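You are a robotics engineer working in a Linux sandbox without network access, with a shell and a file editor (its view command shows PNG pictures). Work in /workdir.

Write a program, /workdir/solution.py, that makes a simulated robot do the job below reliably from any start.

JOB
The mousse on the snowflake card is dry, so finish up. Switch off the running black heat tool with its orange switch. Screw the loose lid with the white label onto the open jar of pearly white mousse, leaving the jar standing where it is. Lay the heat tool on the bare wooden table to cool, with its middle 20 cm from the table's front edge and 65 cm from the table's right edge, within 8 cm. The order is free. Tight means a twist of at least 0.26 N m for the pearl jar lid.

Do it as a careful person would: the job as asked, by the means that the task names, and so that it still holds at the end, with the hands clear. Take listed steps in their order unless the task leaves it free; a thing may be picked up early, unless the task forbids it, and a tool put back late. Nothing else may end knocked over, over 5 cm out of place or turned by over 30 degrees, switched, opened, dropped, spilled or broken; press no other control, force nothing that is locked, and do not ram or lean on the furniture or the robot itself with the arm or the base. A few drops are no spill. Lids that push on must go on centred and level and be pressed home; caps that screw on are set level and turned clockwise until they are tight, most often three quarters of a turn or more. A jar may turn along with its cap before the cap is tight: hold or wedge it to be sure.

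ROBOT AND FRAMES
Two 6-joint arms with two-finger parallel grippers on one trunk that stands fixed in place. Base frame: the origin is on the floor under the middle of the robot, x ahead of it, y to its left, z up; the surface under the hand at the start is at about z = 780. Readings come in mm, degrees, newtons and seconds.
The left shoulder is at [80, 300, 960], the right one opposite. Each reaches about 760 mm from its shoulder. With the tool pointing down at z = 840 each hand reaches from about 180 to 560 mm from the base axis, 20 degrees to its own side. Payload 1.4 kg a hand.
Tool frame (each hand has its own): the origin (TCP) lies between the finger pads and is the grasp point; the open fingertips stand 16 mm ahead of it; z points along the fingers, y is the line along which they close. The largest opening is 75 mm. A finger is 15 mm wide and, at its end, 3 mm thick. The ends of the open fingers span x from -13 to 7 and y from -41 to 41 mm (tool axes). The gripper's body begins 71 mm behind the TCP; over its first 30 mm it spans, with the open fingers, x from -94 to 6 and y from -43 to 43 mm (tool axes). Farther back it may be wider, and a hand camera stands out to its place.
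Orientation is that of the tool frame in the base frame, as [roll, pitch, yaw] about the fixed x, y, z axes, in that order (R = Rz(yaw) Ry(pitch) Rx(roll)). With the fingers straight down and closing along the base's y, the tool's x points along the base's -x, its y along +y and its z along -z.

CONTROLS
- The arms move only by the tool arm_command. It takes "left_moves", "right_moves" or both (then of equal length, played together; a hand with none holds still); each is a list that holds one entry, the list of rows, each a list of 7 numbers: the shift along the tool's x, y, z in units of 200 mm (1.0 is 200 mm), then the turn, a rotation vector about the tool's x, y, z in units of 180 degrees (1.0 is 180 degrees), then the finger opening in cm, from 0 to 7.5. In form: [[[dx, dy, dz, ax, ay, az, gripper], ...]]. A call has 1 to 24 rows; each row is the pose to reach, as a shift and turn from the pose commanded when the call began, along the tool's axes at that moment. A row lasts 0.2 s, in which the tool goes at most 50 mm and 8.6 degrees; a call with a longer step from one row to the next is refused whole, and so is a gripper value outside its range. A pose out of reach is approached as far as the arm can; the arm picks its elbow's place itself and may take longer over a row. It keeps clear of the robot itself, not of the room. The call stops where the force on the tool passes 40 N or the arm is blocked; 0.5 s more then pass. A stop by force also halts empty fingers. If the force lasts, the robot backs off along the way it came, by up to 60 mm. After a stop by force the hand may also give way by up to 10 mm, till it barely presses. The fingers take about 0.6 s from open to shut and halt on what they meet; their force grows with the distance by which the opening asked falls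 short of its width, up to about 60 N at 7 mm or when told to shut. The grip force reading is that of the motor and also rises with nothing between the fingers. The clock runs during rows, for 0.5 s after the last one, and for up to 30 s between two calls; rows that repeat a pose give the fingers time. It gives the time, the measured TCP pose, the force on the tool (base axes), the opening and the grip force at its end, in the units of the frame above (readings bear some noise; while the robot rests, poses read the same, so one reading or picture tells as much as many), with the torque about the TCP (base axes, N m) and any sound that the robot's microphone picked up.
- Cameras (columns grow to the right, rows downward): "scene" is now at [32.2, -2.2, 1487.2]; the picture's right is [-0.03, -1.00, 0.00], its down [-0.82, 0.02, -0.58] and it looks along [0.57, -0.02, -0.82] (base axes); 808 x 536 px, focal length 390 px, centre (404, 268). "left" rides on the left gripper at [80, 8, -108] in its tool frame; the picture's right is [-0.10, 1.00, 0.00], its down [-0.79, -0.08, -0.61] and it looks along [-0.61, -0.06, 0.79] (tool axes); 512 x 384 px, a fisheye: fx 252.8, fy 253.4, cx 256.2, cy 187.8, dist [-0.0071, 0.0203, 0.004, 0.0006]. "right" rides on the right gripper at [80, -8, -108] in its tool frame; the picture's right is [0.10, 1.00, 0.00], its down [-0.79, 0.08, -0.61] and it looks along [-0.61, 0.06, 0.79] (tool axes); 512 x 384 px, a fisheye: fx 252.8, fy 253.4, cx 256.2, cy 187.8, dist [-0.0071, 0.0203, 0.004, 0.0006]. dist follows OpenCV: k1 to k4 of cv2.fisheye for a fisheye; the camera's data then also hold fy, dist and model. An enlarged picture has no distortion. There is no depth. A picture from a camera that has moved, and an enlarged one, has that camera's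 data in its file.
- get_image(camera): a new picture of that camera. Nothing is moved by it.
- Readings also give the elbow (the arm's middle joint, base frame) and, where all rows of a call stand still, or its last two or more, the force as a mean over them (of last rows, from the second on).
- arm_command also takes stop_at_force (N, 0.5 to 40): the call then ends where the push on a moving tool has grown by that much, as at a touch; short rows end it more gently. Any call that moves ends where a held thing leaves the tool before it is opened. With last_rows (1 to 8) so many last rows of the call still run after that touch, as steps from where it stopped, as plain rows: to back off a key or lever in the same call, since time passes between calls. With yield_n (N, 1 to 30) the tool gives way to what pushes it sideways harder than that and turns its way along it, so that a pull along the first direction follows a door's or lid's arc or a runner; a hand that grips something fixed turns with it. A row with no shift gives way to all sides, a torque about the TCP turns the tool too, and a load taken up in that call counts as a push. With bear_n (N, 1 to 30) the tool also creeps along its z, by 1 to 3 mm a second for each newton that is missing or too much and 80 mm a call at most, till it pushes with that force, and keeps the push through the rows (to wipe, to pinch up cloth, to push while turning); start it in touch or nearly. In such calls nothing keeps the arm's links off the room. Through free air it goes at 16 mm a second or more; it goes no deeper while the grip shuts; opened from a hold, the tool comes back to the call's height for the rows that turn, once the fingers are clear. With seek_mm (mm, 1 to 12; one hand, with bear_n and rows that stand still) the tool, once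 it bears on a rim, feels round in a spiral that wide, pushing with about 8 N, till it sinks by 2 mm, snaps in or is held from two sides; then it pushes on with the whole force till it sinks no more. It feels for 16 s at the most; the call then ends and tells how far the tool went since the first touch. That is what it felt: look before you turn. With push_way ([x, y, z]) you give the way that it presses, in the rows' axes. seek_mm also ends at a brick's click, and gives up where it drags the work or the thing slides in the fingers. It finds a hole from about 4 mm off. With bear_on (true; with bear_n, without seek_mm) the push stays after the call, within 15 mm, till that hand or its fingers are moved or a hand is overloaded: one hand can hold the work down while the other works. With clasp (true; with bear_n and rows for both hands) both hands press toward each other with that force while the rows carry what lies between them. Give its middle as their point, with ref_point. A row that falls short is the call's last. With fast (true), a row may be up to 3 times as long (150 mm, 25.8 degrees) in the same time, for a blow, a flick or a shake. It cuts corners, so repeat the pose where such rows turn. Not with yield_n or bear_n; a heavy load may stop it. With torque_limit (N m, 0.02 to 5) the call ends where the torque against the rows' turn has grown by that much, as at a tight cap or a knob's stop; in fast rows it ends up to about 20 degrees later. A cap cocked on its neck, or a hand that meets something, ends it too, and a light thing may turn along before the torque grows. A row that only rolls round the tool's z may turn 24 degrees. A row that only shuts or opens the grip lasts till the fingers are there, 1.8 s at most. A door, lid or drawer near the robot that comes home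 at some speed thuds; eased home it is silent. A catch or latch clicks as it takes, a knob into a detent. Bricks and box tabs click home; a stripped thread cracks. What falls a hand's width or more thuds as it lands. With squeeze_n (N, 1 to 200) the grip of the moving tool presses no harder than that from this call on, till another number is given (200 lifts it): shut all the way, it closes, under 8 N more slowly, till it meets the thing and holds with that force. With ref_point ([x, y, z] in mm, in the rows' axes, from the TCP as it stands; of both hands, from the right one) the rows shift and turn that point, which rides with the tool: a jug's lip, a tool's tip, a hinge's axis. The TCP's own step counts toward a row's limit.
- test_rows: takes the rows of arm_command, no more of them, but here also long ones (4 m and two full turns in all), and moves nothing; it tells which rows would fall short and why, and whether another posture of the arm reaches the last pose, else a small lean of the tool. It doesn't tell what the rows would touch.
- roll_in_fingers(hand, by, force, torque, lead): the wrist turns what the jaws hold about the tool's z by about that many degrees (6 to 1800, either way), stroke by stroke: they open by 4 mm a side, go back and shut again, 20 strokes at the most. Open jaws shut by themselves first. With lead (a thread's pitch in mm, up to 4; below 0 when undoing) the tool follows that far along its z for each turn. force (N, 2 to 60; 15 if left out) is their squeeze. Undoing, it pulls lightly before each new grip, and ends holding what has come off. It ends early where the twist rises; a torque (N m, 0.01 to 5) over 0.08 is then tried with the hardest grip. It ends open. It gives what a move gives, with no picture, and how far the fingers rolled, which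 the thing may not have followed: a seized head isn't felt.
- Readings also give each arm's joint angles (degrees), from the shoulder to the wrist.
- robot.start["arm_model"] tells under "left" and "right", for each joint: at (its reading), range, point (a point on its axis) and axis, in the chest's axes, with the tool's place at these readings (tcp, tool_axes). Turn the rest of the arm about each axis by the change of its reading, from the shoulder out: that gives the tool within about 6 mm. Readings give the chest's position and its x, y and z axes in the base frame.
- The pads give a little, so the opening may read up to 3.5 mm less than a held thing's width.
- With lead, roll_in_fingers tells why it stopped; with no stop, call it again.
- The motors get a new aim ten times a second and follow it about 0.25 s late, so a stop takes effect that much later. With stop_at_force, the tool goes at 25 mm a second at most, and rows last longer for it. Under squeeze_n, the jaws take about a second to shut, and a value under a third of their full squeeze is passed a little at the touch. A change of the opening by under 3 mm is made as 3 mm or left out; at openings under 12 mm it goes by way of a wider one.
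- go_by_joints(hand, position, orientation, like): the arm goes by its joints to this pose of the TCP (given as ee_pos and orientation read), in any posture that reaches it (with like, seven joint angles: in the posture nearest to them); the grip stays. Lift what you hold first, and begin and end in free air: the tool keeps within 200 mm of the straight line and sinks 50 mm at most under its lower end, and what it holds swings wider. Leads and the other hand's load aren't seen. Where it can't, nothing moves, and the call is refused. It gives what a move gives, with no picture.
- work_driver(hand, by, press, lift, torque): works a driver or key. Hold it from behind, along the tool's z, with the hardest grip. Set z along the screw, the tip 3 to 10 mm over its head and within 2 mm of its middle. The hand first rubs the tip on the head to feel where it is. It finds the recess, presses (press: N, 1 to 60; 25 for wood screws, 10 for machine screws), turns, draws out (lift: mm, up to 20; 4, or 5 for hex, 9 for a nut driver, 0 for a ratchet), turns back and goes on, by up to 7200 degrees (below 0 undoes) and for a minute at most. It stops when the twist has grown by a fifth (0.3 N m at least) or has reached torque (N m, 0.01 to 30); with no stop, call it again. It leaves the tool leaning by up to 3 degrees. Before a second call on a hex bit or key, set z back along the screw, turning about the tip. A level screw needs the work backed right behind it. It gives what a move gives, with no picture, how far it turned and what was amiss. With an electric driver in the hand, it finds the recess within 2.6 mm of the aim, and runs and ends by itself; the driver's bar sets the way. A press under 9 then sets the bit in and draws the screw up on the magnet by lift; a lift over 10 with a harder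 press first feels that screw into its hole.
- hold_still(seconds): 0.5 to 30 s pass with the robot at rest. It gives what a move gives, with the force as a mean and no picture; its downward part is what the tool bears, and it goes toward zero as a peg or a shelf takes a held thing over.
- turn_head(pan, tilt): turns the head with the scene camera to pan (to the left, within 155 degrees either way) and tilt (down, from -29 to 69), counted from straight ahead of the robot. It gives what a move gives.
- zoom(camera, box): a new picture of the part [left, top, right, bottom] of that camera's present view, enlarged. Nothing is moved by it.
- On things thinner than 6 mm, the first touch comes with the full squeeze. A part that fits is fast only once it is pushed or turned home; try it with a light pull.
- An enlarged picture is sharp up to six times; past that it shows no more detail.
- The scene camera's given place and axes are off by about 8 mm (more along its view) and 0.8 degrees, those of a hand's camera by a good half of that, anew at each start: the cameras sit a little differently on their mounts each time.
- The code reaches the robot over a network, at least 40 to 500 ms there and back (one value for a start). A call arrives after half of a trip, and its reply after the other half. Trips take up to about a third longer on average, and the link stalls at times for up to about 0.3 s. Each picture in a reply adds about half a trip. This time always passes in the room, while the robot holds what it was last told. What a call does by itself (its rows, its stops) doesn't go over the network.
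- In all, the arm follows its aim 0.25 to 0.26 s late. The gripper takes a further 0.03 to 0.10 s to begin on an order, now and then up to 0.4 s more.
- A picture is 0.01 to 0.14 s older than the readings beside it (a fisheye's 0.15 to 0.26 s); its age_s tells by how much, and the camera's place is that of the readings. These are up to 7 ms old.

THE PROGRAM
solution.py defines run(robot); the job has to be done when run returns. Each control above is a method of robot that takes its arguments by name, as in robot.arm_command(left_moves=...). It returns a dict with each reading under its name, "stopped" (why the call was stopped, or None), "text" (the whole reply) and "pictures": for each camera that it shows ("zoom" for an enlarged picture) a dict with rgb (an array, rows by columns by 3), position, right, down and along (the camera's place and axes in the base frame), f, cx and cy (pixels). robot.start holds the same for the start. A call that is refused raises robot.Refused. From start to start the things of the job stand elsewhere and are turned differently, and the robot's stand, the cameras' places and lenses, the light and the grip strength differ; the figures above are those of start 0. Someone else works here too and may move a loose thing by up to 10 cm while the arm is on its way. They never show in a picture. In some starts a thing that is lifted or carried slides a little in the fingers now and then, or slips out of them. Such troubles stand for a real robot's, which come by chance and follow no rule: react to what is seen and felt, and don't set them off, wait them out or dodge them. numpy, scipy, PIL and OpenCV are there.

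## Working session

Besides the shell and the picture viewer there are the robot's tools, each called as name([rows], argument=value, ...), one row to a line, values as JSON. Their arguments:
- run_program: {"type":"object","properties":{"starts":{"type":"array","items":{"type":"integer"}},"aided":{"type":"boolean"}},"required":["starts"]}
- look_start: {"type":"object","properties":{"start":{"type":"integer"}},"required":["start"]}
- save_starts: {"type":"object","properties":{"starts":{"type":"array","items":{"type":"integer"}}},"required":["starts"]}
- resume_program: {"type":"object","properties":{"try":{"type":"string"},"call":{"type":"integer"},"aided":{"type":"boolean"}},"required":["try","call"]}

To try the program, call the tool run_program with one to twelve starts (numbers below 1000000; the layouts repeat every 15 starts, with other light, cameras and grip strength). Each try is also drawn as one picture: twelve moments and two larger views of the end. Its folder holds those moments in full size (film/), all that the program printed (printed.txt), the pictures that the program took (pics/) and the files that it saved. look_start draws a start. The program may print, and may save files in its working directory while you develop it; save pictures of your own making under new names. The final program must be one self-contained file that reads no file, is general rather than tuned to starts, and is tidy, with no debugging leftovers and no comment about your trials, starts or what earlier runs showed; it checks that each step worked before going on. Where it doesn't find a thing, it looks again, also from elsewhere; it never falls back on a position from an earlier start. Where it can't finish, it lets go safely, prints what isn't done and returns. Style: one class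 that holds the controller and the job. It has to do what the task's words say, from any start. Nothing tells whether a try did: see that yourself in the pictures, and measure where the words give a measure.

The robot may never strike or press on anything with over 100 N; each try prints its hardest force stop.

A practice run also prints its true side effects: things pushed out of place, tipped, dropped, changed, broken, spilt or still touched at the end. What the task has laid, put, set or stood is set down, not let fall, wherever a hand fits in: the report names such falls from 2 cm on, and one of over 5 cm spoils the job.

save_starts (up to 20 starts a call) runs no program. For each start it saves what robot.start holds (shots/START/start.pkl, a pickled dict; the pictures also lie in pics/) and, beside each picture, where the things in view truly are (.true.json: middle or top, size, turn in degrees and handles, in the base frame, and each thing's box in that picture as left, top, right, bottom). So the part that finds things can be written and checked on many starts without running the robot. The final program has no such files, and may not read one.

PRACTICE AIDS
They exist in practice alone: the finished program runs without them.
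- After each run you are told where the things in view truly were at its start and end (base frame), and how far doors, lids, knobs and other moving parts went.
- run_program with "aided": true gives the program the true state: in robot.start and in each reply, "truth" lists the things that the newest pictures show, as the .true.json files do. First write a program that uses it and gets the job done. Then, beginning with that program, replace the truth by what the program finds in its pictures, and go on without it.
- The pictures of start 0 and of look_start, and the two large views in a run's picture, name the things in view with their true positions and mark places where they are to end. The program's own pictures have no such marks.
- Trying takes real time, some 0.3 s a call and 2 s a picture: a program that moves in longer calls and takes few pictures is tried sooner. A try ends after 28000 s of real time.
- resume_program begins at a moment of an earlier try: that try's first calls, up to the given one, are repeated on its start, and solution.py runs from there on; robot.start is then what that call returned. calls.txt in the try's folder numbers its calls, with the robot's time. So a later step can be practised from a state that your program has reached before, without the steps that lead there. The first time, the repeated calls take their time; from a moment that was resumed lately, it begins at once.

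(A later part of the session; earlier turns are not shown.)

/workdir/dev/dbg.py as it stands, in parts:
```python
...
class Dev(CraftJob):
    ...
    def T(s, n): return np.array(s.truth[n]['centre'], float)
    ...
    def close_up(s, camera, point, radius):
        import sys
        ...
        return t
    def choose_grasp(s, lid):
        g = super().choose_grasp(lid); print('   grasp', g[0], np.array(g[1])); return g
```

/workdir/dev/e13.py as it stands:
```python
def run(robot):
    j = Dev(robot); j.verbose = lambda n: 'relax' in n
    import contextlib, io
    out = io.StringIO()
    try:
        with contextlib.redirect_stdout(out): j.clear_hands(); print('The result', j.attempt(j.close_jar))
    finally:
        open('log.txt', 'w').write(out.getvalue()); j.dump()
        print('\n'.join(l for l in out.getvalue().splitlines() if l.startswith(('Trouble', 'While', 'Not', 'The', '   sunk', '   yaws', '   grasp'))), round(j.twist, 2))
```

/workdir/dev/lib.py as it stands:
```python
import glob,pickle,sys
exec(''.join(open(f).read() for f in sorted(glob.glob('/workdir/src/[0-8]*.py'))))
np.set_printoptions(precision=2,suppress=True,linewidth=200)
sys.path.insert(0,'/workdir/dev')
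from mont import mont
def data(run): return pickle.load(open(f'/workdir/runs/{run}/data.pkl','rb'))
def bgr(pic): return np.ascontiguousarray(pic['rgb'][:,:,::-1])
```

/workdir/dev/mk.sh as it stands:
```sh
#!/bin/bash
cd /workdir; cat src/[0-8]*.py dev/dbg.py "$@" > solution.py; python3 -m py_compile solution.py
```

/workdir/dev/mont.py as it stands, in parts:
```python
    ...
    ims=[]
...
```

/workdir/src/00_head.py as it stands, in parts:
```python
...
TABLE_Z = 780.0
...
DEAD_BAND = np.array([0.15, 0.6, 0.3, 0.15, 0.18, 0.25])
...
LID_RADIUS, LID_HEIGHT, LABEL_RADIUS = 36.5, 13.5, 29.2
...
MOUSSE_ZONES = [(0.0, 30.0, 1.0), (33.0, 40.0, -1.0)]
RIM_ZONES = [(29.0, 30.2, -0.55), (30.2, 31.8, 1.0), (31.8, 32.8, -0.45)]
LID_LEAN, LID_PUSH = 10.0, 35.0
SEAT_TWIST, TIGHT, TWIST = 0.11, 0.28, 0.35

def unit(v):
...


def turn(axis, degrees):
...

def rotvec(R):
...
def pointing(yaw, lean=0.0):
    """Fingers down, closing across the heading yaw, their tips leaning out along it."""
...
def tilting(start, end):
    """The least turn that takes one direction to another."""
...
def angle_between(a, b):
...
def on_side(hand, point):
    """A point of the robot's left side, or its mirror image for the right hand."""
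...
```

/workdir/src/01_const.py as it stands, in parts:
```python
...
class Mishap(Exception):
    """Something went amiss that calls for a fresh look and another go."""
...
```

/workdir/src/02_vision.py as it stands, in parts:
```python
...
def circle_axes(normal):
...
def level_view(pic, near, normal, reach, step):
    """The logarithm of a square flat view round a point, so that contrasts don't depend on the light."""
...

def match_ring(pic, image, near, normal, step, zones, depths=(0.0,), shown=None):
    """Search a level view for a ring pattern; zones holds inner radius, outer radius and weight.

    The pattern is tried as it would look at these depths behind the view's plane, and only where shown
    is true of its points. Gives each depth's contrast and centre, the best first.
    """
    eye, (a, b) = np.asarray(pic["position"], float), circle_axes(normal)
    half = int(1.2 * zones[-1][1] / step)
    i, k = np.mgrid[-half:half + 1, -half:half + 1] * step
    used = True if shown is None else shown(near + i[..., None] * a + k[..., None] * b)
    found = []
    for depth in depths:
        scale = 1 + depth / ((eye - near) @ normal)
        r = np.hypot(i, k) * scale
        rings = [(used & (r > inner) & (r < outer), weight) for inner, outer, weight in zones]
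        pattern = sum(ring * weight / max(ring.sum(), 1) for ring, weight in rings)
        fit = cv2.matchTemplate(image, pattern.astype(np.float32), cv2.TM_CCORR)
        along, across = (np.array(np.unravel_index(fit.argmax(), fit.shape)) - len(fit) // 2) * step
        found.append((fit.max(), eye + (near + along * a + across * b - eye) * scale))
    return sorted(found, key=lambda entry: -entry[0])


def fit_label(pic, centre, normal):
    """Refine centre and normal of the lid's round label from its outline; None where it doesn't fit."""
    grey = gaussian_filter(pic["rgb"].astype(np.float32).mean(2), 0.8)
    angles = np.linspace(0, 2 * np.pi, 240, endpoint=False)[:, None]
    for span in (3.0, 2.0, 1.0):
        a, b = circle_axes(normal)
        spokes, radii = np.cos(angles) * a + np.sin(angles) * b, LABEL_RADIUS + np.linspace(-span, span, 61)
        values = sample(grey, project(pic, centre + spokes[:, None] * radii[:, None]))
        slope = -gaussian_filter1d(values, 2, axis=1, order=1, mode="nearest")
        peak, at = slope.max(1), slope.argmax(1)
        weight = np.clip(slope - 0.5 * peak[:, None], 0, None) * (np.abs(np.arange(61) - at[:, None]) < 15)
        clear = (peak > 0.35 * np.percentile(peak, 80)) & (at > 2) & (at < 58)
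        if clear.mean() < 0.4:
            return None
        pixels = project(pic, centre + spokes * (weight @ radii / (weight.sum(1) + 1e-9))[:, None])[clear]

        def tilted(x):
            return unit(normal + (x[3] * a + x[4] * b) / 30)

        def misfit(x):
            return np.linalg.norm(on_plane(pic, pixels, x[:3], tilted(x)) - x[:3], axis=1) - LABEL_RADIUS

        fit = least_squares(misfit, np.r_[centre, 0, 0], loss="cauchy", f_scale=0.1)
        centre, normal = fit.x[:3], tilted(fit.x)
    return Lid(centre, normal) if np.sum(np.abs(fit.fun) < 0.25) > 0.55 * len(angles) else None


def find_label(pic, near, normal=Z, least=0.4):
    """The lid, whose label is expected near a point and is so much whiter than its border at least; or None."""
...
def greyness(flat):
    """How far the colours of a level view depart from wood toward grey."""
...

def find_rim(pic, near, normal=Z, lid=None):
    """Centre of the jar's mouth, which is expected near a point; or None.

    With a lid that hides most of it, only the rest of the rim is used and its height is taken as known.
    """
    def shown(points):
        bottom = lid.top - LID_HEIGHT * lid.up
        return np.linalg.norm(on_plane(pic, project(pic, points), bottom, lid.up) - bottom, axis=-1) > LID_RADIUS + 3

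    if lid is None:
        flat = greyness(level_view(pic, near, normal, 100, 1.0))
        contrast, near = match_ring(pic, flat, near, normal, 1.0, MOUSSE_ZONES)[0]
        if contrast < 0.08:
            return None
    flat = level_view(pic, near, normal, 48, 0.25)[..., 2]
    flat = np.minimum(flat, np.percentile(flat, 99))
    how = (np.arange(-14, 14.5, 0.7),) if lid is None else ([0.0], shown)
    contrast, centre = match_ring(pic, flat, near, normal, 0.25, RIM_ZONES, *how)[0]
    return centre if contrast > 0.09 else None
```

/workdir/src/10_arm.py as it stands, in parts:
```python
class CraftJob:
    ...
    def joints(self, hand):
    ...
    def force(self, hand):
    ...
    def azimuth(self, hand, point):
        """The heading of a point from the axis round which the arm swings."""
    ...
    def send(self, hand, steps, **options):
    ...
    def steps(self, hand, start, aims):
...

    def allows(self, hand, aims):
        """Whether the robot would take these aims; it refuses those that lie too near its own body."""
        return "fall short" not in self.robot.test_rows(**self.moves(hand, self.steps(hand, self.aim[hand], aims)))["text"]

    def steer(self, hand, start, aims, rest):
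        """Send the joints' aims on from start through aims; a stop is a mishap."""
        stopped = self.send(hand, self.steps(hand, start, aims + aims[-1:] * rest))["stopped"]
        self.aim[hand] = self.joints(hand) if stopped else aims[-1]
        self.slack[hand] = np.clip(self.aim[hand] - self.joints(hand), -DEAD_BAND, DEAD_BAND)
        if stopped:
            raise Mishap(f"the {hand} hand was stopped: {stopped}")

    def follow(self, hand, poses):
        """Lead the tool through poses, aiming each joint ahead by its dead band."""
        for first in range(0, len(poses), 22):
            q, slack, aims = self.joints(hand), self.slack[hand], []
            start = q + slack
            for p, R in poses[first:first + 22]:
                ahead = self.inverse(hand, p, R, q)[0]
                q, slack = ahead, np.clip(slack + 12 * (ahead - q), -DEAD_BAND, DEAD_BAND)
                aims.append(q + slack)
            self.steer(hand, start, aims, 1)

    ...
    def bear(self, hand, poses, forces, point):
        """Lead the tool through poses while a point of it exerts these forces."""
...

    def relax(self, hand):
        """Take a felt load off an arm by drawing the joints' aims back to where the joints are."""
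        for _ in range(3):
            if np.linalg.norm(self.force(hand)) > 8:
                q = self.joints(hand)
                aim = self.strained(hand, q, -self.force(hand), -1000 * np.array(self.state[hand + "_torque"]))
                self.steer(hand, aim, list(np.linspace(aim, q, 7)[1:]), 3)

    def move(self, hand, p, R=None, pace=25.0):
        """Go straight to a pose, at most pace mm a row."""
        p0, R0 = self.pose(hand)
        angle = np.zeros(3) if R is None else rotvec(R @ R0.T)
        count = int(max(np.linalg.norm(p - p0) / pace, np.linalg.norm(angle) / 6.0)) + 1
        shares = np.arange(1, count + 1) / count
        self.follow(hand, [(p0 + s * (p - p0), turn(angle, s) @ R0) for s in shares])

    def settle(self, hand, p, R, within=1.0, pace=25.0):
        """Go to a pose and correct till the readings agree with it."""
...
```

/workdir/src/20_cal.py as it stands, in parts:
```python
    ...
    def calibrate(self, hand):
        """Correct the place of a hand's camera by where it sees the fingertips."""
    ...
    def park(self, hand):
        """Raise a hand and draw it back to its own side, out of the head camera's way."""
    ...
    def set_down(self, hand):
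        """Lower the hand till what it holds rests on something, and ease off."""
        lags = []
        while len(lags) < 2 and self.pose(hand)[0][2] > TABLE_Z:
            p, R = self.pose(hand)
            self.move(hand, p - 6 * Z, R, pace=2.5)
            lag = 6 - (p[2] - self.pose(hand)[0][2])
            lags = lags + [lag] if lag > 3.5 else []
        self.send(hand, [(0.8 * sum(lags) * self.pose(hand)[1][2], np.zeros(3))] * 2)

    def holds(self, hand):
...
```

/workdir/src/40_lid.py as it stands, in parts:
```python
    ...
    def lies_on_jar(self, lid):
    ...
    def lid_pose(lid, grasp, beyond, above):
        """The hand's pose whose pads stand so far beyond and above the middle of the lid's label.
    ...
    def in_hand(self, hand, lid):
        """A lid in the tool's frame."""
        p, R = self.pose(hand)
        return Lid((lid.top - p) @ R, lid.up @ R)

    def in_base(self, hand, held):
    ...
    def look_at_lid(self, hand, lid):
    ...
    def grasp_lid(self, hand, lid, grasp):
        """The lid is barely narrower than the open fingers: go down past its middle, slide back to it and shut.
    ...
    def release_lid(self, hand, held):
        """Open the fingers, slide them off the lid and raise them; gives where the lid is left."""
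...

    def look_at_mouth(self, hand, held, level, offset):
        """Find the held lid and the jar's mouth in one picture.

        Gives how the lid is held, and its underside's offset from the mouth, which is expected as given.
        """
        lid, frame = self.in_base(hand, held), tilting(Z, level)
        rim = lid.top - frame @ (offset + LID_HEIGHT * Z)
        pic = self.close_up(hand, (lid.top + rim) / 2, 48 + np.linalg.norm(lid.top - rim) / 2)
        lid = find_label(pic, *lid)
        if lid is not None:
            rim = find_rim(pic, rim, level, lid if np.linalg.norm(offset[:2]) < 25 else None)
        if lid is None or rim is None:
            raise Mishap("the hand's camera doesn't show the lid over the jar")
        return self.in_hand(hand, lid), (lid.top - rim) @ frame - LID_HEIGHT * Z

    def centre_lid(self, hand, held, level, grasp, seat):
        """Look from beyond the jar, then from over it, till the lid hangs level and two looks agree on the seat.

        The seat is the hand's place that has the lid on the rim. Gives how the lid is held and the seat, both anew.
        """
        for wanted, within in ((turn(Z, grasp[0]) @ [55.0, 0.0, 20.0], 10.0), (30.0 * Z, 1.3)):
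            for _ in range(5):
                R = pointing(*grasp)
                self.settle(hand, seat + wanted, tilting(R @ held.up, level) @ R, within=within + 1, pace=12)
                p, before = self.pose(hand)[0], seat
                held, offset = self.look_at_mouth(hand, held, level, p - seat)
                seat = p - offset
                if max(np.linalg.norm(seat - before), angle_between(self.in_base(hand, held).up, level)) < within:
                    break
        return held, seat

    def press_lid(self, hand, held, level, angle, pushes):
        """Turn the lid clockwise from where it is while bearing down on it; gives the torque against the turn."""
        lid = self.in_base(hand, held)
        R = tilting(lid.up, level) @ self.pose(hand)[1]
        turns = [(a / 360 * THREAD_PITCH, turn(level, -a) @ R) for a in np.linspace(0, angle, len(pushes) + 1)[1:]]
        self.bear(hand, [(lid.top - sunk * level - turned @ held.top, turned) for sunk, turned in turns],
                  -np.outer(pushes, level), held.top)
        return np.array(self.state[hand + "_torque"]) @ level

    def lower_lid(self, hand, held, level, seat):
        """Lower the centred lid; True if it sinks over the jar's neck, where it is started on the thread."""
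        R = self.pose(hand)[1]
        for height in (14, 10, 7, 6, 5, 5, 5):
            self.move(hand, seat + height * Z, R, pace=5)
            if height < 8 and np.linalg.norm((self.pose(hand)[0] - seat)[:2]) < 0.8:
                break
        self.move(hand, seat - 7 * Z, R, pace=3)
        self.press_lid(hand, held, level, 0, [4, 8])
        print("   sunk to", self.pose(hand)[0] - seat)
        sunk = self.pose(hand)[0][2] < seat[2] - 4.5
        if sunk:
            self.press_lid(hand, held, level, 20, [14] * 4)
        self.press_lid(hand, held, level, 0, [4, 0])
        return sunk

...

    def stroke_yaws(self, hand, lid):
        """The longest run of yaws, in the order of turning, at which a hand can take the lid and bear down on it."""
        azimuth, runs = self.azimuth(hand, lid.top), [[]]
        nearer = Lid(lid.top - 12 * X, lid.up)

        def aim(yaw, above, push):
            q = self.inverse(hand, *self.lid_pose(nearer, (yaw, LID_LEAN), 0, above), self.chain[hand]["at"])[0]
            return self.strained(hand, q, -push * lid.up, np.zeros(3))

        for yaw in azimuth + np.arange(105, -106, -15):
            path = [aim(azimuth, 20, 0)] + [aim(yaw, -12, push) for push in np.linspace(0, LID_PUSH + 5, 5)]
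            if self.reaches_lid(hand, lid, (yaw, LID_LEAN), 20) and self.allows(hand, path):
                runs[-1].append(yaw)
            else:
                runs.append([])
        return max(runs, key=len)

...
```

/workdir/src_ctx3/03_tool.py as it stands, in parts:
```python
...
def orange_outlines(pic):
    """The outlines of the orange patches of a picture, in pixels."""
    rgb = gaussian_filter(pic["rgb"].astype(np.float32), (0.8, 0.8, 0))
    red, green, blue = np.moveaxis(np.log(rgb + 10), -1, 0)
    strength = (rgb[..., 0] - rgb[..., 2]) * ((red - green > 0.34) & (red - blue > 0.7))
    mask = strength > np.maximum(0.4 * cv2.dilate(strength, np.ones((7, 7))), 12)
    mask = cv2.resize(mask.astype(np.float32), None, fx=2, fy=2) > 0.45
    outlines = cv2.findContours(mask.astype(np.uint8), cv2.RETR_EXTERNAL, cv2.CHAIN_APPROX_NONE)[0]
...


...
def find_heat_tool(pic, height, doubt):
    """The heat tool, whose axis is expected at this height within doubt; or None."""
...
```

View /tmp/m.png

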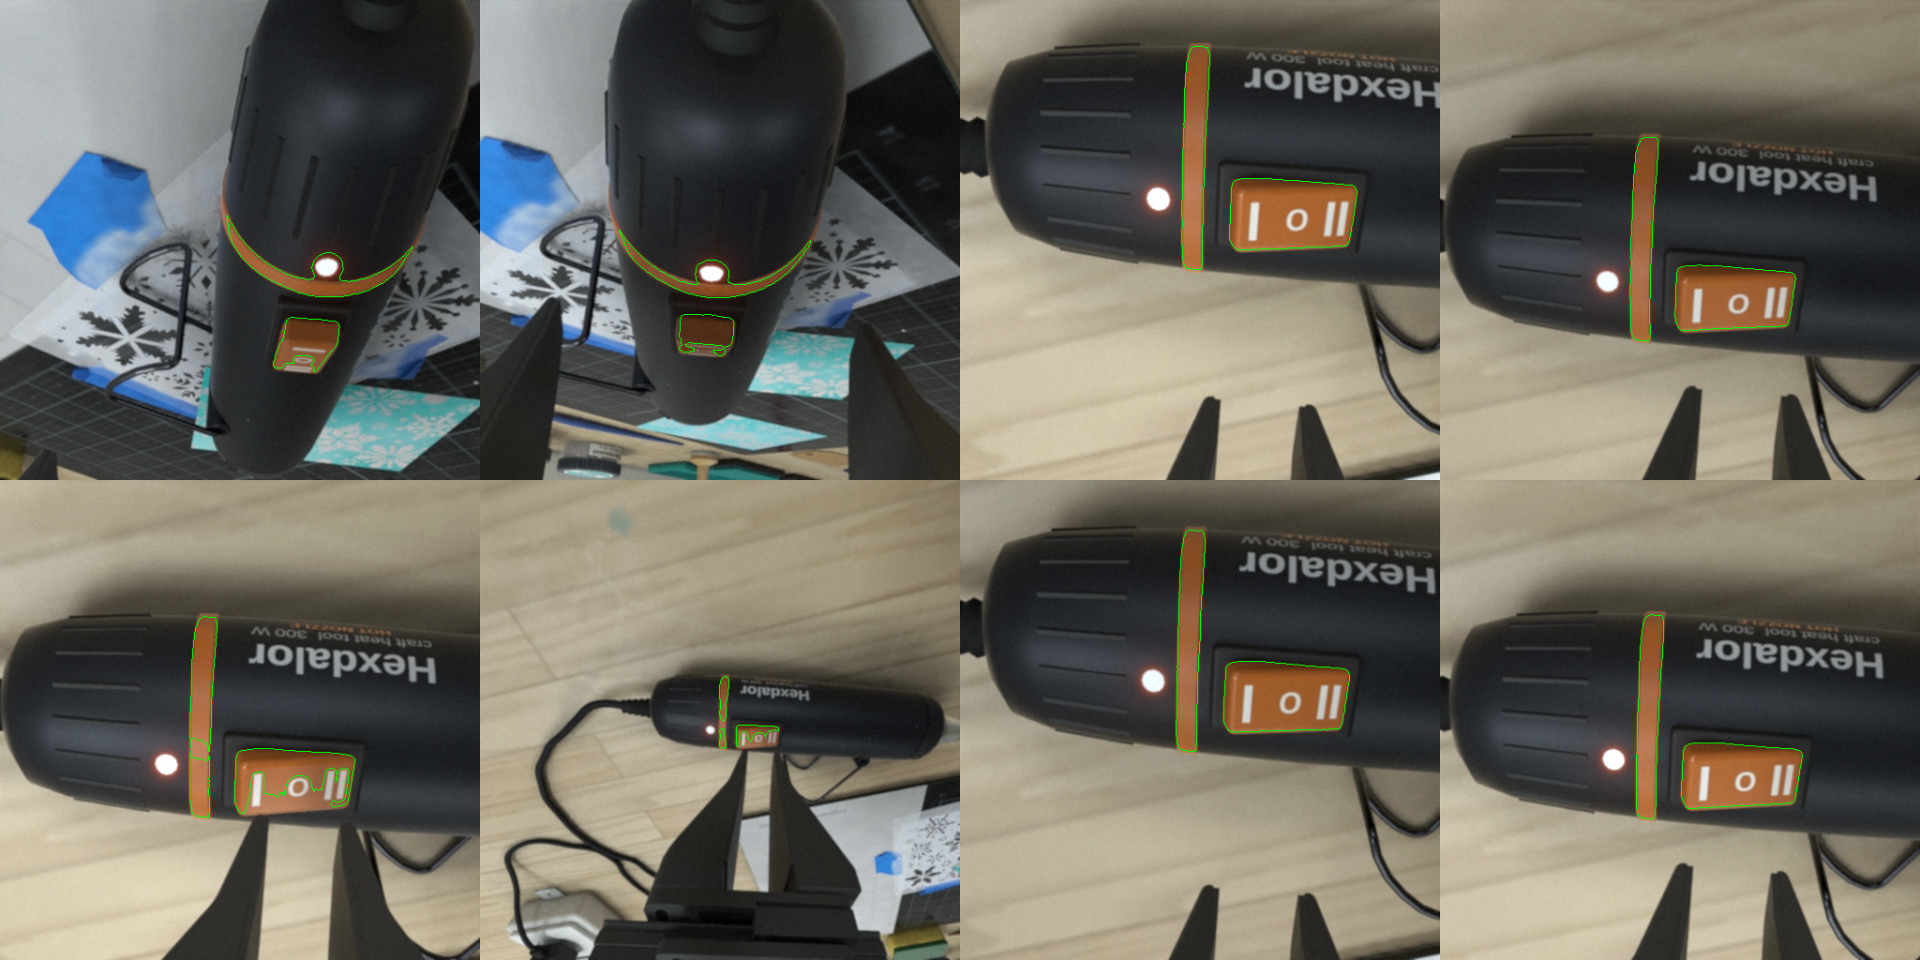

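```bash
cd /workdir && cat > dev/t_m.py <<'E'
import sys; sys.path.insert(0,'dev')
from lib import *
D=[d for d in data('028_start3') if d['tag']=='look_at_heat_tool']
im=gaussian_filter(D[4]['pic']['rgb'].astype(np.float32),(2,2,0)); s=im.shape[0]/480; print(im.shape)
for n,(u,v) in dict(rocker=(280,280),sheen=(275,320),sheen2=(318,318),ring=(203,200),ringsheen=(201,270),wood=(300,60),wood2=(100,430),shadow=(300,125),body=(100,240),body2=(400,260)).items():
    c=im[int(v*s),int(u*s)]; l=np.log(c+10); print(n,c.round(),round(l[0]-l[1],2),round(l[0]-l[2],2),round((c[0]-c[1])/(c[1]-c[2]+1e-3),2))
import os
for r in sorted(os.listdir('runs')):
    if os.path.exists(f'runs/{r}/data.pkl') and os.path.getsize(f'runs/{r}/data.pkl')>1e5:
        try: D=data(r)
        except Exception: continue
        D=[d for d in D if d['tag'] in('look_at_heat_tool',)]
        if len(D)>3:
            im=gaussian_filter(D[-1]['pic']['rgb'].astype(np.float32),(2,2,0)); w=im[-60:,:120].reshape(-1,3); w=im[:40].reshape(-1,3); c=np.median(w,0); l=np.log(w+10)
            print(r,len(D),c.round(),np.percentile(l[:,0]-l[:,1],[50,99]).round(2),np.percentile(l[:,0]-l[:,2],[50,99]).round(2),round((c[0]-c[1])/(c[1]-c[2]+1e-3),2))
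E
python3 dev/t_m.py; sed -n '236,252p' runs/028_start2/calls.txt; ls runs/028_start2 runs/028_start2/film
```

```text
(512, 512, 3)
rocker [130.  74.  33.] 0.52 1.18 1.4
sheen [185. 127.  91.] 0.36 0.66 1.64
sheen2 [153. 102.  73.] 0.37 0.67 1.78
ring [165. 101.  61.] 0.46 0.91 1.59
ringsheen [192. 130.  94.] 0.37 0.66 1.74
wood [167. 160. 137.] 0.04 0.19 0.33
wood2 [218. 207. 179.] 0.05 0.19 0.38
shadow [74. 69. 58.] 0.06 0.2 0.45
body [47. 49. 50.] -0.04 -0.06 1.58
body2 [31. 34. 37.] -0.07 -0.13 1.02
236 285.2 s turn_head
237 285.3 s get_image
238 285.7 s zoom
239 286.1 s zoom
240 286.5 s zoom
241 288.2 s turn_head
242 288.3 s get_image
243 288.6 s zoom
244 289.0 s zoom
245 289.4 s zoom
246 291.4 s turn_head
247 291.5 s get_image
248 291.9 s zoom
249 292.2 s zoom
250 292.6 s zoom
251 295.9 s arm_command
252 296.0 s get_image
runs/028_start2:
calls.txt
data.pkl
film
film.png
log.txt
pics
printed.txt
solution.py

runs/028_start2/film:
00_0s.png
01_21s.png
02_55s.png
03_76s.png
04_100s.png
05_140s.png
06_165s.png
07_230s.png
08_285s.png
09_310s.png
10_315s.png
11_338s.pngTraceback (most recent call last):
  File "/workdir/dev/t_m.py", line 12, in <module>
    D=[d for d in D if d['tag'] in('look_at_heat_tool',)]
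                       ~^^^^^^^
TypeError: list indices must be integers or slices, not str
```

```bash
cd /workdir && cat > dev/t_m.py <<'E'
import sys; sys.path.insert(0,'dev')
from lib import *
import os
for r in sorted(os.listdir('runs')):
    if r>='011' and os.path.exists(f'runs/{r}/data.pkl') and os.path.getsize(f'runs/{r}/data.pkl')>1e5:
        try: D=data(r)
        except Exception: continue
        D=[d for d in D if isinstance(d,dict) and d['tag'] in('look_at_heat_tool',)]
        if len(D)>3:
            im=gaussian_filter(D[-1]['pic']['rgb'].astype(np.float32),(2,2,0)); w=im[:40].reshape(-1,3); c=np.median(w,0); l=np.log(w+10)
            print(r,len(D),c.round(),np.percentile(l[:,0]-l[:,1],[50,99]).round(2),np.percentile(l[:,0]-l[:,2],[50,99]).round(2),round((c[0]-c[1])/(c[1]-c[2]+1e-3),2))
# wood colours of the start pictures of all layouts, hand cameras
from PIL import Image
for s in range(15):
    im=np.array(Image.open(f'shots/{s}/pics/000_right.png').convert('RGB')).astype(float); c=np.median(im[60:140,200:300].reshape(-1,3),0); l=np.log(c+10)
    print(s,c,round(l[0]-l[1],2),round(l[0]-l[2],2),round((c[0]-c[1])/(c[1]-c[2]+1e-3),2),end=' | ')
E
python3 dev/t_m.py; awk '$2>260 && $2<282' runs/028_start2/calls.txt
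```

```text
014_start8 4 [134. 119.  95.] [0.08 0.13] [0.24 0.35] 0.67
015_start8 6 [157. 142. 118.] [0.09 0.11] [0.26 0.3 ] 0.61
016_start8 6 [152. 137. 113.] [0.1  0.12] [0.27 0.31] 0.64
017_start0 6 [148. 134. 116.] [0.09 0.11] [0.22 0.25] 0.77
017_start1 6 [113. 103.  88.] [0.08 0.1 ] [0.23 0.25] 0.62
017_start2 7 [146. 132. 106.] [0.1  0.12] [0.3  0.36] 0.56
017_start6 6 [144. 124. 103.] [0.13 0.15] [0.3  0.34] 0.9
028_start12 6 [135. 122. 102.] [0.1  0.11] [0.26 0.29] 0.68
028_start2 6 [137. 124. 102.] [0.09 0.11] [0.27 0.3 ] 0.57
028_start3 66 [160. 149. 124.] [0.07 0.1 ] [0.24 0.31] 0.43
028_start8 6 [140. 126. 104.] [0.1  0.12] [0.27 0.31] 0.63
0 [153. 140. 122.] 0.08 0.21 0.72 | 1 [110.  99.  84.] 0.1 0.24 0.73 | 2 [138. 124. 100.] 0.1 0.3 0.58 | 3 [169. 159. 133.] 0.06 0.22 0.38 | 4 [147. 135. 116.] 0.08 0.22 0.63 | 5 [141. 128. 110.] 0.09 0.23 0.72 | 6 [152. 132. 108.] 0.13 0.32 0.83 | 7 [143. 126. 104.] 0.12 0.29 0.77 | 8 [160. 145. 119.] 0.09 0.28 0.58 | 9 [152. 140. 116.] 0.08 0.25 0.5 | 10 [121. 106.  91.] 0.12 0.26 1.0 | 11 [148. 132. 110.] 0.11 0.28 0.73 | 12 [133. 119.  98.] 0.1 0.28 0.67 | 13 [142. 122.  98.] 0.14 0.34 0.83 | 14 [135. 121. 102.] 0.1 0.26 0.74 | 218 260.8 s arm_command
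219 262.0 s arm_command
220 262.1 s zoom
221 263.8 s arm_command
222 266.0 s arm_command
223 266.1 s zoom
224 267.5 s arm_command
225 269.7 s arm_command
226 272.1 s arm_command
227 273.6 s arm_command
228 275.0 s arm_command
229 276.0 s arm_command
230 277.0 s arm_command
231 278.2 s arm_command
```

```bash
cd /workdir && rm -rf src_ctx4 && cp -r src src_ctx4 && python3 - <<'E'
def sub(f, a, b):
    s=open(f).read(); assert s.count(a)==1,(f,a,s.count(a)); open(f,'w').write(s.replace(a,b))
def between(f, a, b, new):
    s=open(f).read(); i=s.index(a); k=s.index(b,i) if b else len(s); open(f,'w').write(s[:i]+new+s[k:])
sub('src/03_tool.py','(red - green > 0.34) & (red - blue > 0.7)','(red - green > 0.26) & (red - blue > 0.48)')
# rim without the mask
between('src/02_vision.py','def match_ring','def fit_label','''def match_ring(pic, image, near, normal, step, zones, depths=(0.0,)):
    """Search a level view for a ring pattern, as it would look at these depths behind the view's plane.

    Gives each depth's contrast and centre, the best first.
    """
    eye, (a, b) = np.asarray(pic["position"], float), circle_axes(normal)
    half = int(1.2 * zones[-1][1] / step)
    found = []
    for depth in depths:
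        scale = 1 + depth / ((eye - near) @ normal)
        r = np.hypot(*np.mgrid[-half:half + 1, -half:half + 1]) * step * scale
        rings = [((r > inner) & (r < outer), weight) for inner, outer, weight in zones]
        pattern = sum(ring * weight / max(ring.sum(), 1) for ring, weight in rings)
        fit = cv2.matchTemplate(image, pattern.astype(np.float32), cv2.TM_CCORR)
        along, across = (np.array(np.unravel_index(fit.argmax(), fit.shape)) - len(fit) // 2) * step
        found.append((fit.max(), eye + (near + along * a + across * b - eye) * scale))
    return sorted(found, key=lambda entry: -entry[0])


''')
between('src/02_vision.py','def find_rim',None,'''def find_rim(pic, near, normal=Z):
    """Centre of the jar's mouth, which is expected near a point; or None."""
    flat = greyness(level_view(pic, near, normal, 100, 1.0))
    contrast, near = match_ring(pic, flat, near, normal, 1.0, MOUSSE_ZONES)[0]
    if contrast < 0.08:
        return None
    flat = level_view(pic, near, normal, 48, 0.25)[..., 2]
    flat = np.minimum(flat, np.percentile(flat, 99))
    contrast, centre = match_ring(pic, flat, near, normal, 0.25, RIM_ZONES, np.arange(-14, 14.5, 0.7))[0]
    return centre if contrast > 0.09 else None
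''')
between('src/10_arm.py','    def allows','    def follow','''    def allows(self, hand, aims):
        """Whether the robot would take these aims; it refuses those that lie too near its own body."""
        moves = self.moves(hand, self.steps(hand, self.aim[hand], aims))
        return "fall short" not in self.robot.test_rows(**moves)["text"]

    def steer(self, hand, start, aims, rest):
        """Send the joints' aims on from start through aims, in steps that a row can take; a stop is a mishap."""
        path = [start]
        for aim in aims + aims[-1:] * rest:
            shift, angle = np.linalg.norm(self.steps(hand, path[-1], [aim])[0], axis=1)
            path += list(np.linspace(path[-1], aim, int(max(shift / 40, angle / 7.7)) + 2)[1:])
        for first in range(0, len(path) - 1, 24):
            start, *part = path[first:first + 25]
            stopped = self.send(hand, self.steps(hand, start, part))["stopped"]
            self.aim[hand] = self.joints(hand) if stopped else part[-1]
            self.slack[hand] = np.clip(self.aim[hand] - self.joints(hand), -DEAD_BAND, DEAD_BAND)
            if stopped:
                raise Mishap(f"the {hand} hand was stopped: {stopped}")

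''')
between('src/10_arm.py','    def relax','    def move(','''    def relax(self, hand):
        """End a push by drawing the joints' aims back to where the joints are."""
        q = self.joints(hand)
        if np.any(np.abs(self.aim[hand] - q) > DEAD_BAND + 1.0):
            self.steer(hand, self.aim[hand], list(np.linspace(self.aim[hand], q, 5)[1:]), 3)

''')
sub('src/20_cal.py','''        while len(lags) < 2 and self.pose(hand)[0][2] > TABLE_Z:
            p, R = self.pose(hand)
''','''        p, R = self.pose(hand)
        while len(lags) < (2 if p[2] < TABLE_Z + 42 else 4) and p[2] > TABLE_Z:
''')
sub('src/20_cal.py','''            lags = lags + [lag] if lag > 3.5 else []
        self.send(hand, [(0.8 * sum(lags) * self.pose(hand)[1][2], np.zeros(3))] * 2)''','''            lags = lags + [lag] if lag > 3.5 else []
            p, R = self.pose(hand)
        self.send(hand, [(0.8 * sum(lags) * R[2], np.zeros(3))] * 2)''')
between('src/40_lid.py','    def look_at_mouth','    def press_lid','''    def look_at_mouth(self, hand, held, level, offset):
        """Find the held lid and the jar's mouth in one picture.

        Gives how the lid is held, and its underside's offset from the mouth, which is expected as given.
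        """
        lid, frame = self.in_base(hand, held), tilting(Z, level)
        rim = lid.top - frame @ (offset + LID_HEIGHT * Z)
        pic = self.close_up(hand, (lid.top + rim) / 2, 48 + np.linalg.norm(lid.top - rim) / 2)
        lid, rim = find_label(pic, *lid), find_rim(pic, rim, level)
        if lid is None or rim is None:
            raise Mishap("the hand's camera doesn't show the lid beside the jar")
        return self.in_hand(hand, lid), (lid.top - rim) @ frame - LID_HEIGHT * Z

    def find_seat(self, hand, held, level, grasp, seat):
        """Look from beside the jar for the seat: the middle of the label when the lid lies on the jar's rim.

        Gives how the lid is held and the seat, both anew.
        """
        for _ in range(4):
            R = pointing(*grasp)
            R = tilting(R @ held.up, level) @ R
            self.settle(hand, seat + turn(Z, grasp[0]) @ on_side(hand, LOOKOUT) - R @ held.top, R, within=4, pace=12)
            held, offset = self.look_at_mouth(hand, held, level, self.in_base(hand, held).top - seat)
            before, seat = seat, self.in_base(hand, held).top - offset
            if np.linalg.norm(seat - before) < 6:
                break
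        return held, seat

''')
between('src/40_lid.py','    def lower_lid','    def stroke_yaws','''    def hook_lid(self, hand, held, level, seat):
        """Touch the rim short of the seat, the lid's near edge low, and slide on till it drops over the neck.

        The low edge meets the neck and centres the lid. True if the lid has dropped.
        """
        R = tilting(self.in_base(hand, held).up, level) @ self.pose(hand)[1]
        ahead = unit(np.cross(R[:, 1], level))
        R = turn(np.cross(ahead, level), HOOK_TILT) @ R

        def pose(along, height):
            return seat + along * ahead + height * Z - R @ held.top, R

        def height():
            return (self.in_base(hand, held).top - seat)[2]

        self.move(hand, *pose(-9, 22), pace=12)
        self.settle(hand, *pose(-9, 9), within=1.5, pace=5)
        self.move(hand, *pose(-9, -4), pace=3)
        heights = []
        for along in range(-9, 19, 3):
            self.bear(hand, [pose(along, height())], [1.5 * bool(heights) * ahead - HOOK_PUSH * level], held.top)
            heights.append(height())
            print("   hook", along, (self.in_base(hand, held).top - seat) @ np.c_[ahead, np.cross(Z, ahead), Z])
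            if heights[-1] < -14:
                break
            if heights[-1] < max(heights[0] - 4, -6.5):
                return True
        self.relax(hand)
        self.move(hand, *pose(0, 22), pace=8)
        return False

    def set_lid_on(self, lid):
        """Carry the lid low to the jar and start it on the thread; where that fails, take it back."""
        hand, grasp = self.choose_grasp(lid)
        self.calibrate(hand)
        self.move(hand, *self.lid_pose(lid, grasp, 22, 70))
        lid, held = self.grasp_lid(hand, self.look_at_lid(hand, lid), grasp)
        start, R = self.pose(hand)
        swung = self.azimuth(hand, self.jar) - self.azimuth(hand, lid.top)
        level = turn(Z, swung) @ lid.up if angle_between(lid.up, Z) < 7 and not self.lies_on_jar(lid) else Z
        seat = self.jar + LID_HEIGHT * Z
        over_start = np.r_[start[:2], seat[2] + LOOKOUT[2]], R
        self.settle(hand, *over_start, within=5, pace=8)
        try:
            for _ in range(3):
                held, seat = self.find_seat(hand, held, level, (grasp[0] + swung, grasp[1]), seat)
                print("   seat", seat, "table", seat[2] - lid.top[2] - 30)
                if self.hook_lid(hand, held, level, seat):
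                    break
            else:
                raise Mishap("the lid doesn't go over the jar's neck")
        except Mishap:
            if self.holds(hand):
                self.relax(hand)
                self.move(hand, np.r_[self.pose(hand)[0][:2], over_start[0][2]], pace=8)
                self.move(hand, *over_start, pace=12)
            raise
        self.seated, self.torques, self.twist = True, [], 0.0
        for angle, pushes in ((0, [5, 8]), (20, [14] * 4), (0, [9, 4, 0])):
            self.press_lid(hand, held, level, angle, pushes)
        self.release_lid(hand, held)
        self.park(hand)

''')
sub('src/00_head.py','LID_LEAN, LID_PUSH = 10.0, 35.0\n','LID_LEAN, LID_PUSH, HOOK_TILT, HOOK_PUSH = 10.0, 35.0, 4.0, 5.0\nLOOKOUT = np.array([15.0, 55.0, 35.0])\n')
sub('dev/dbg.py','''    def choose_grasp(s, lid):''','''    def bear(s, hand, *a):
        import sys
        super().bear(hand, *a)
        if sys._getframe(1).f_code.co_name == 'hook_lid' and s.truth:
            a = unit(np.cross(s.pose(hand)[1][:, 1], Z))
            print('      true', (s.T('pearl jar lid') - s.T('pearl mousse jar') - [0, 0, 21.75]) @ np.c_[a, np.cross(Z, a), Z], 'tilts', s.truth['pearl jar lid'].get('tilt'), s.truth['pearl mousse jar'].get('tilt'), 'jar', s.T('pearl mousse jar')[:2], 'F', s.force(hand) @ np.c_[a, np.cross(Z, a), Z], end='')
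    def choose_grasp(s, lid):''')
sub('dev/e13.py',"'   sunk', '   yaws', '   grasp'","'   grasp'")
E
cat > dev/t_tool.py <<'E'
import sys; sys.path.insert(0,'dev')
from lib import *
import lib
src=open('src_ctx4/03_tool.py').read(); old=dict(vars(lib)); exec(src,old)
for r in sys.argv[1:]:
    D=[d for d in data(r) if d['tag']=='look_at_heat_tool'][:7]+[d for d in data(r) if d['tag']=='spot'][:1]
    for d in D:
        hand=d['tag']!='spot'; h=(d['point'][2]-13.5,20) if hand else (809,4)
        a=old['find_heat_tool'](d['pic'],*h); b=find_heat_tool(d['pic'],*h)
        print(r,d['tag'][:4],a is not None,b is not None,'' if a is None or b is None else ((b.centre-a.centre).round(1),rotvec(a.frame.T@b.frame).round(1),round(a.rocker_angle),round(b.rocker_angle)))
E
python3 dev/t_tool.py 028_start3 028_start12 028_start2 017_start6; dev/mk.sh dev/e13.py
```

```text
028_start3 look True True (array([-1. , -1.5,  1.5]), array([ 0.8, -1.9,  0.1]), 12, 16)
028_start3 look True True (array([-2.1, -2.7,  1.6]), array([-0.7, -3.3, -1.1]), 12, 10)
028_start3 look True True (array([-0.4,  0.1,  0.7]), array([ 0.6, -0.1, -0.1]), 20, 22)
028_start3 look True True (array([-0.3,  0. ,  0.6]), array([ 0.2,  0. , -0.3]), 19, 21)
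028_start3 look False True 
028_start3 look False True 
028_start3 look True True (array([-0.3,  0.2,  0.6]), array([ 0.6, -0.4, -0. ]), 20, 22)
028_start3 spot True True (array([-2.2,  0.4,  2.5]), array([-0.2, -0. , -0.2]), 14, 17)
028_start12 look True True (array([-0.6, -0.5,  0.9]), array([ 0.8, -1.5,  0.8]), 12, 13)
028_start12 look True True (array([-1.9, -2.3,  1.2]), array([-0.4, -1.7, -0.6]), 8, 10)
028_start12 look True True (array([-0.2, -0.1,  0.4]), array([ 0.1,  0.2, -0.2]), 20, 20)
028_start12 look True True (array([-0.1, -0.1,  0.3]), array([ 0.1,  0.1, -0.1]), 20, 21)
028_start12 look True True (array([-0.2, -0.1,  0.7]), array([-0.3,  0.1, -0.3]), 18, 19)
028_start12 look True True (array([-0.3, -0. ,  0.9]), array([-0., -0., -0.]), 1, 0)
028_start12 spot True True (array([-1.8,  0.2,  2.3]), array([-0.1, -0.2, -0.1]), 13, 16)
028_start2 look True True (array([-0.4, -0.1,  0.7]), array([ 0.7, -1.9,  0.5]), 12, 15)
028_start2 look True True (array([-2.4, -3.2,  1.9]), array([-0.8,  0.1, -1.1]), 12, 15)
028_start2 look True True (array([-0.4,  0.2,  0.6]), array([ 0.4, -0.2, -0.1]), 21, 23)
028_start2 look True True (array([-0.2,  0. ,  0.1]), array([ 0.4, -0. , -0.1]), 20, 22)
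028_start2 look True True (array([-0.5,  0.1,  0.8]), array([ 0.3, -0. , -0.2]), 20, 21)
028_start2 look True True (array([-0.8,  0.4,  1.8]), array([ 0.1, -0.3,  0.1]), 3, -3)
028_start2 spot True True (array([-2.3,  0.5,  2.8]), array([-0.5, -0.2, -0.2]), 15, 16)
017_start6 look True True (array([-2.1, -2.2,  2.2]), array([ 0.8, -0.5,  0.3]), 12, 16)
017_start6 look True True (array([-0.6, -1. ,  0.7]), array([-1.1, -0.4, -2.1]), 12, 13)
017_start6 look True True (array([-0.5,  0.2,  0.9]), array([ 0.5, -0.3, -0. ]), 22, 22)
017_start6 look True True (array([-0.5,  0.1,  0.6]), array([ 0.3, -0.1, -0.3]), 21, 22)
017_start6 look True True (array([-0.5,  0.1,  0.6]), array([ 0.5, -0.1, -0.1]), 20, 22)
017_start6 look True True (array([-0.8,  0.2,  1.4]), array([ 0.2,  0.2, -0.2]), 1, -4)
017_start6 spot True True (array([ 3.4, -0.5, -3.8]), array([-0.1, -0.9,  0.1]), 11, 18)
```

```bash
cd /workdir && sed -i 's/np.maximum(0.4 \* cv2.dilate(strength/np.maximum(0.5 * cv2.dilate(strength/' src/03_tool.py && python3 dev/t_tool.py 028_start3 028_start2 017_start6 | cut -c1-130; dev/mk.sh dev/e13.py
```

```text
028_start3 look True True (array([-0.6, -0.9,  1.2]), array([ 1. , -1.9,  0.2]), 12, 15)
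028_start3 look True True (array([-1.3, -1.7,  1.2]), array([-0.3, -3.9, -1. ]), 12, 12)
028_start3 look True True (array([-0.4,  0. ,  0.3]), array([ 0.8,  0.1, -0.1]), 20, 21)
028_start3 look True True (array([-0. , -0.1, -0. ]), array([ 0.3,  0.2, -0.2]), 19, 21)
028_start3 look False True 
028_start3 look False True 
028_start3 look True True (array([-0.3, -0. , -0. ]), array([ 0.8,  0.1, -0.1]), 20, 22)
028_start3 spot True True (array([-1.2,  0.2,  1.4]), array([ 0.2,  0.2, -0.1]), 14, 16)
028_start2 look True True (array([-0.5, -0.3,  0.8]), array([ 0.7, -1.5,  0.6]), 12, 13)
028_start2 look True True (array([-1.6, -2.3,  1.5]), array([-0.7, -0.2, -1.3]), 12, 12)
028_start2 look True True (array([-0.3,  0.1,  0.3]), array([ 0.5, -0. , -0.1]), 21, 21)
028_start2 look True True (array([-0. , -0.1, -0.3]), array([0.6, 0.2, 0. ]), 20, 21)
028_start2 look True True (array([-0.3, -0. ,  0.5]), array([ 0.4,  0.1, -0.2]), 20, 20)
028_start2 look True True (array([-0.6,  0.4,  1.2]), array([ 0.3, -0.4,  0.1]), 3, -2)
028_start2 spot True True (array([-1.7,  0.4,  2.1]), array([-0.1,  0. , -0.2]), 15, 15)
017_start6 look True True (array([-1.1, -1. ,  1.2]), array([ 0.9, -0.4,  0.4]), 12, 14)
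017_start6 look True True (array([-0.5, -0.9,  0.8]), array([-0.8, -0.4, -2. ]), 12, 12)
017_start6 look True True (array([-0.2, -0. , -0.3]), array([0.9, 0.2, 0. ]), 22, 22)
017_start6 look True True (array([-0.3, -0. ,  0.3]), array([ 0.5,  0.2, -0.1]), 21, 21)
017_start6 look True True (array([-0.3,  0. ,  0.3]), array([ 0.6,  0.1, -0.1]), 20, 21)
017_start6 look True True (array([-0.6,  0.1,  0.8]), array([ 0.5,  0.1, -0.2]), 1, -3)
017_start6 spot True True (array([ 3.6, -0.6, -4.2]), array([ 0.5, -0.6,  0.3]), 11, 17)
```

run_program(starts=[8,2,12], aided=true)

```text
start 8: the program ran to its end; ended at 177 s after 203 calls; force stops 0; side effects: none; picture: runs/030_start8/film.png
truly, at the start (base frame, mm): heat tool switch middle [617.0, -53.0, 841.0], turned to 14.0 degrees (shut 0.0, open 14.0); pearl mousse jar middle [477.0, 96.0, 795.0], turned -6.0 degrees; heat tool middle [641.0, -28.0, 813.0], turned 45.0 degrees; craft table middle [702.0, 50.0, 390.0], turned -90.0 degrees; pearl jar lid middle [440.0, 210.0, 787.0], turned -90.0 degrees; craft spatula middle [400.0, 454.0, 786.0], turned -90.0 degrees; plain teal card middle [595.0, 435.0, 780.0], its own corners [[536.0, 501.0, 780.0], [546.0, 361.0, 780.0], [654.0, 369.0, 780.0], [644.0, 509.0, 780.0]], 100% lying open; heat tool cord middle [655.0, -359.0, 788.0]; left tape strip middle [643.0, 54.0, 789.0], turned -90.0 degrees; heat tool plug middle [680.0, -525.0, 828.0], turned -90.0 degrees; right tape strip middle [683.0, -82.0, 789.0], turned -90.0 degrees; white card middle [730.0, 440.0, 780.0], its own corners [[682.0, 514.0, 780.0], [670.0, 375.0, 780.0], [778.0, 366.0, 780.0], [790.0, 505.0, 780.0]], 100% lying open; wire stand middle [682.0, -52.0,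 813.0], turned to 0.0 degrees (shut 0.0, open 65.0); teal snowflake card middle [712.0, 96.0, 787.0], its own corners [[625.0, 112.0, 787.0], [718.0, 7.0, 788.0], [798.0, 79.0, 787.0], [706.0, 184.0, 787.0]], 100% lying open; snowflake stencil middle [677.0, -7.0, 787.0], turned -84.0 degrees; glass craft mat middle [733.0, 41.0, 783.0], turned -90.0 degrees
truly, at the end (base frame, mm): heat tool switch middle [617.0, -53.0, 841.0], turned to 14.0 degrees (shut 0.0, open 14.0); pearl mousse jar middle [484.0, 85.0, 795.0], turned -25.0 degrees; heat tool middle [641.0, -28.0, 813.0], turned 45.0 degrees; craft table middle [702.0, 50.0, 390.0], turned -90.0 degrees; craft spatula middle [400.0, 454.0, 786.0], turned -90.0 degrees; plain teal card middle [595.0, 435.0, 780.0], its own corners [[536.0, 501.0, 780.0], [546.0, 361.0, 780.0], [654.0, 369.0, 780.0], [644.0, 509.0, 780.0]], 100% lying open; pearl jar lid middle [484.0, 85.0, 806.0], turned -15.0 degrees; heat tool cord middle [655.0, -359.0, 788.0]; heat tool plug middle [680.0, -525.0, 828.0], turned -90.0 degrees
truly, parts that move: heat tool switch turns from 0 (shut) to 14 (open) degrees: 14 at the start, 14 to 14 on the way, 14 at the end; wire stand turns from 0 (shut) to 65 (open) degrees: 0 at the start, 0 to 0 on the way, 0 at the end
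   grasp left [-42.9  10. ]
The result True 0.32

start 2: the program ran to its end; ended at 184 s after 205 calls; force stops 0; side effects: none; picture: runs/030_start2/film.png
truly, at the start (base frame, mm): heat tool switch middle [617.0, -153.0, 841.0], turned to 14.0 degrees (shut 0.0, open 14.0); pearl mousse jar middle [420.0, -60.0, 795.0], turned 141.0 degrees; heat tool middle [641.0, -128.0, 813.0], turned 45.0 degrees; craft table middle [702.0, -50.0, 390.0], turned -90.0 degrees; craft spatula middle [400.0, 354.0, 786.0], turned -90.0 degrees; pearl jar lid middle [440.0, 110.0, 787.0], turned -90.0 degrees; plain teal card middle [595.0, 335.0, 780.0], its own corners [[536.0, 401.0, 780.0], [546.0, 261.0, 780.0], [654.0, 269.0, 780.0], [644.0, 409.0, 780.0]], 100% lying open; heat tool cord middle [655.0, -459.0, 788.0]; right tape strip middle [683.0, -182.0, 789.0], turned -90.0 degrees; wire stand middle [682.0, -152.0, 813.0], turned to 0.0 degrees (shut 0.0, open 65.0); white card middle [730.0, 340.0, 780.0], its own corners [[682.0, 414.0, 780.0], [670.0, 275.0, 780.0], [778.0, 266.0, 780.0], [790.0, 405.0, 780.0]], 100% lying open; snowflake stencil middle [677.0, -107.0, 787.0], turned -84.0 degrees; left tape strip middle [643.0, -46.0, 789.0], turned -90.0 degrees; glass craft mat middle [733.0, -59.0, 783.0], turned -90.0 degrees; heat tool plug middle [680.0, -625.0, 828.0], turned -90.0 degrees; far tape strip middle [763.0, -85.0, 789.0], turned -90.0 degrees
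truly, at the end (base frame, mm): heat tool switch middle [617.0, -153.0, 841.0], turned to 14.0 degrees (shut 0.0, open 14.0); pearl mousse jar middle [427.0, -69.0, 795.0], turned 145.0 degrees; heat tool middle [641.0, -128.0, 813.0], turned 45.0 degrees; craft table middle [702.0, -50.0, 390.0], turned -90.0 degrees; craft spatula middle [400.0, 354.0, 786.0], turned -90.0 degrees; plain teal card middle [595.0, 335.0, 780.0], its own corners [[536.0, 401.0, 780.0], [546.0, 261.0, 780.0], [654.0, 269.0, 780.0], [644.0, 409.0, 780.0]], 100% lying open; pearl jar lid middle [427.0, -69.0, 806.0], turned -15.0 degrees; heat tool cord middle [655.0, -459.0, 788.0]
truly, parts that move: heat tool switch turns from 0 (shut) to 14 (open) degrees: 14 at the start, 14 to 14 on the way, 14 at the end; wire stand turns from 0 (shut) to 65 (open) degrees: 0 at the start, 0 to 0 on the way, 0 at the end
   grasp left [-24.8  18. ]
The result True 0.33

start 12: the program ran to its end; ended at 316 s after 278 calls; force stops 0; side effects: pearl jar was pushed out of place; picture: runs/030_start12/film.png
truly, at the start (base frame, mm): heat tool switch middle [567.0, -53.0, 841.0], turned to 14.0 degrees (shut 0.0, open 14.0); pearl mousse jar middle [306.0, 93.0, 795.0], turned -135.0 degrees; heat tool middle [591.0, -28.0, 813.0], turned 45.0 degrees; craft table middle [652.0, 50.0, 390.0], turned -90.0 degrees; pearl jar lid middle [390.0, 210.0, 787.0], turned -90.0 degrees; craft spatula middle [350.0, 454.0, 786.0], turned -90.0 degrees; plain teal card middle [545.0, 435.0, 780.0], its own corners [[486.0, 501.0, 780.0], [496.0, 361.0, 780.0], [604.0, 369.0, 780.0], [594.0, 509.0, 780.0]], 100% lying open; heat tool cord middle [605.0, -359.0, 788.0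]; heat tool plug middle [630.0, -525.0, 828.0], turned -90.0 degrees; left tape strip middle [593.0, 54.0, 789.0], turned -90.0 degrees; white card middle [680.0, 440.0, 780.0], its own corners [[632.0, 514.0, 780.0], [620.0, 375.0, 780.0], [728.0, 366.0, 780.0], [740.0, 505.0, 780.0]], 100% lying open; right tape strip middle [633.0, -82.0, 789.0], turned -90.0 degrees; wire stand middle [632.0, -52.0, 813.0], turned to 0.0 degrees (shut 0.0, open 65.0); teal snowflake card middle [662.0, 96.0, 787.0], its own corners [[575.0, 112.0, 787.0], [668.0, 7.0, 788.0], [748.0, 79.0, 787.0], [656.0, 184.0, 787.0]], 100% lying open; snowflake stencil middle [627.0, -7.0, 787.0], turned -84.0 degrees; glass craft mat middle [683.0, 41.0, 783.0], turned -90.0 degrees
truly, at the end (base frame, mm): heat tool switch middle [567.0, -53.0, 841.0], turned to 14.0 degrees (shut 0.0, open 14.0); pearl mousse jar middle [352.0, 55.0, 795.0], turned -159.0 degrees; heat tool middle [591.0, -28.0, 813.0], turned 45.0 degrees; craft table middle [652.0, 50.0, 390.0], turned -90.0 degrees; craft spatula middle [350.0, 454.0, 786.0], turned -90.0 degrees; plain teal card middle [545.0, 435.0, 780.0], its own corners [[486.0, 501.0, 780.0], [496.0, 361.0, 780.0], [604.0, 369.0, 780.0], [594.0, 509.0, 780.0]], 100% lying open; heat tool cord middle [605.0, -359.0, 788.0]; pearl jar lid middle [352.0, 55.0, 806.0], turned -23.0 degrees; heat tool plug middle [630.0, -525.0, 828.0], turned -90.0 degrees; white card middle [680.0, 440.0, 780.0], its own corners [[632.0, 514.0, 780.0], [620.0, 375.0, 780.0], [728.0, 366.0, 780.0], [740.0, 505.0, 780.0]], 100% lying open
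truly, parts that move: heat tool switch turns from 0 (shut) to 14 (open) degrees: 14 at the start, 14 to 14 on the way, 14 at the end; wire stand turns from 0 (shut) to 65 (open) degrees: 0 at the start, 0 to 0 on the way, 0 at the end
   grasp left [-15.3  10. ]
The result True 0.33
```

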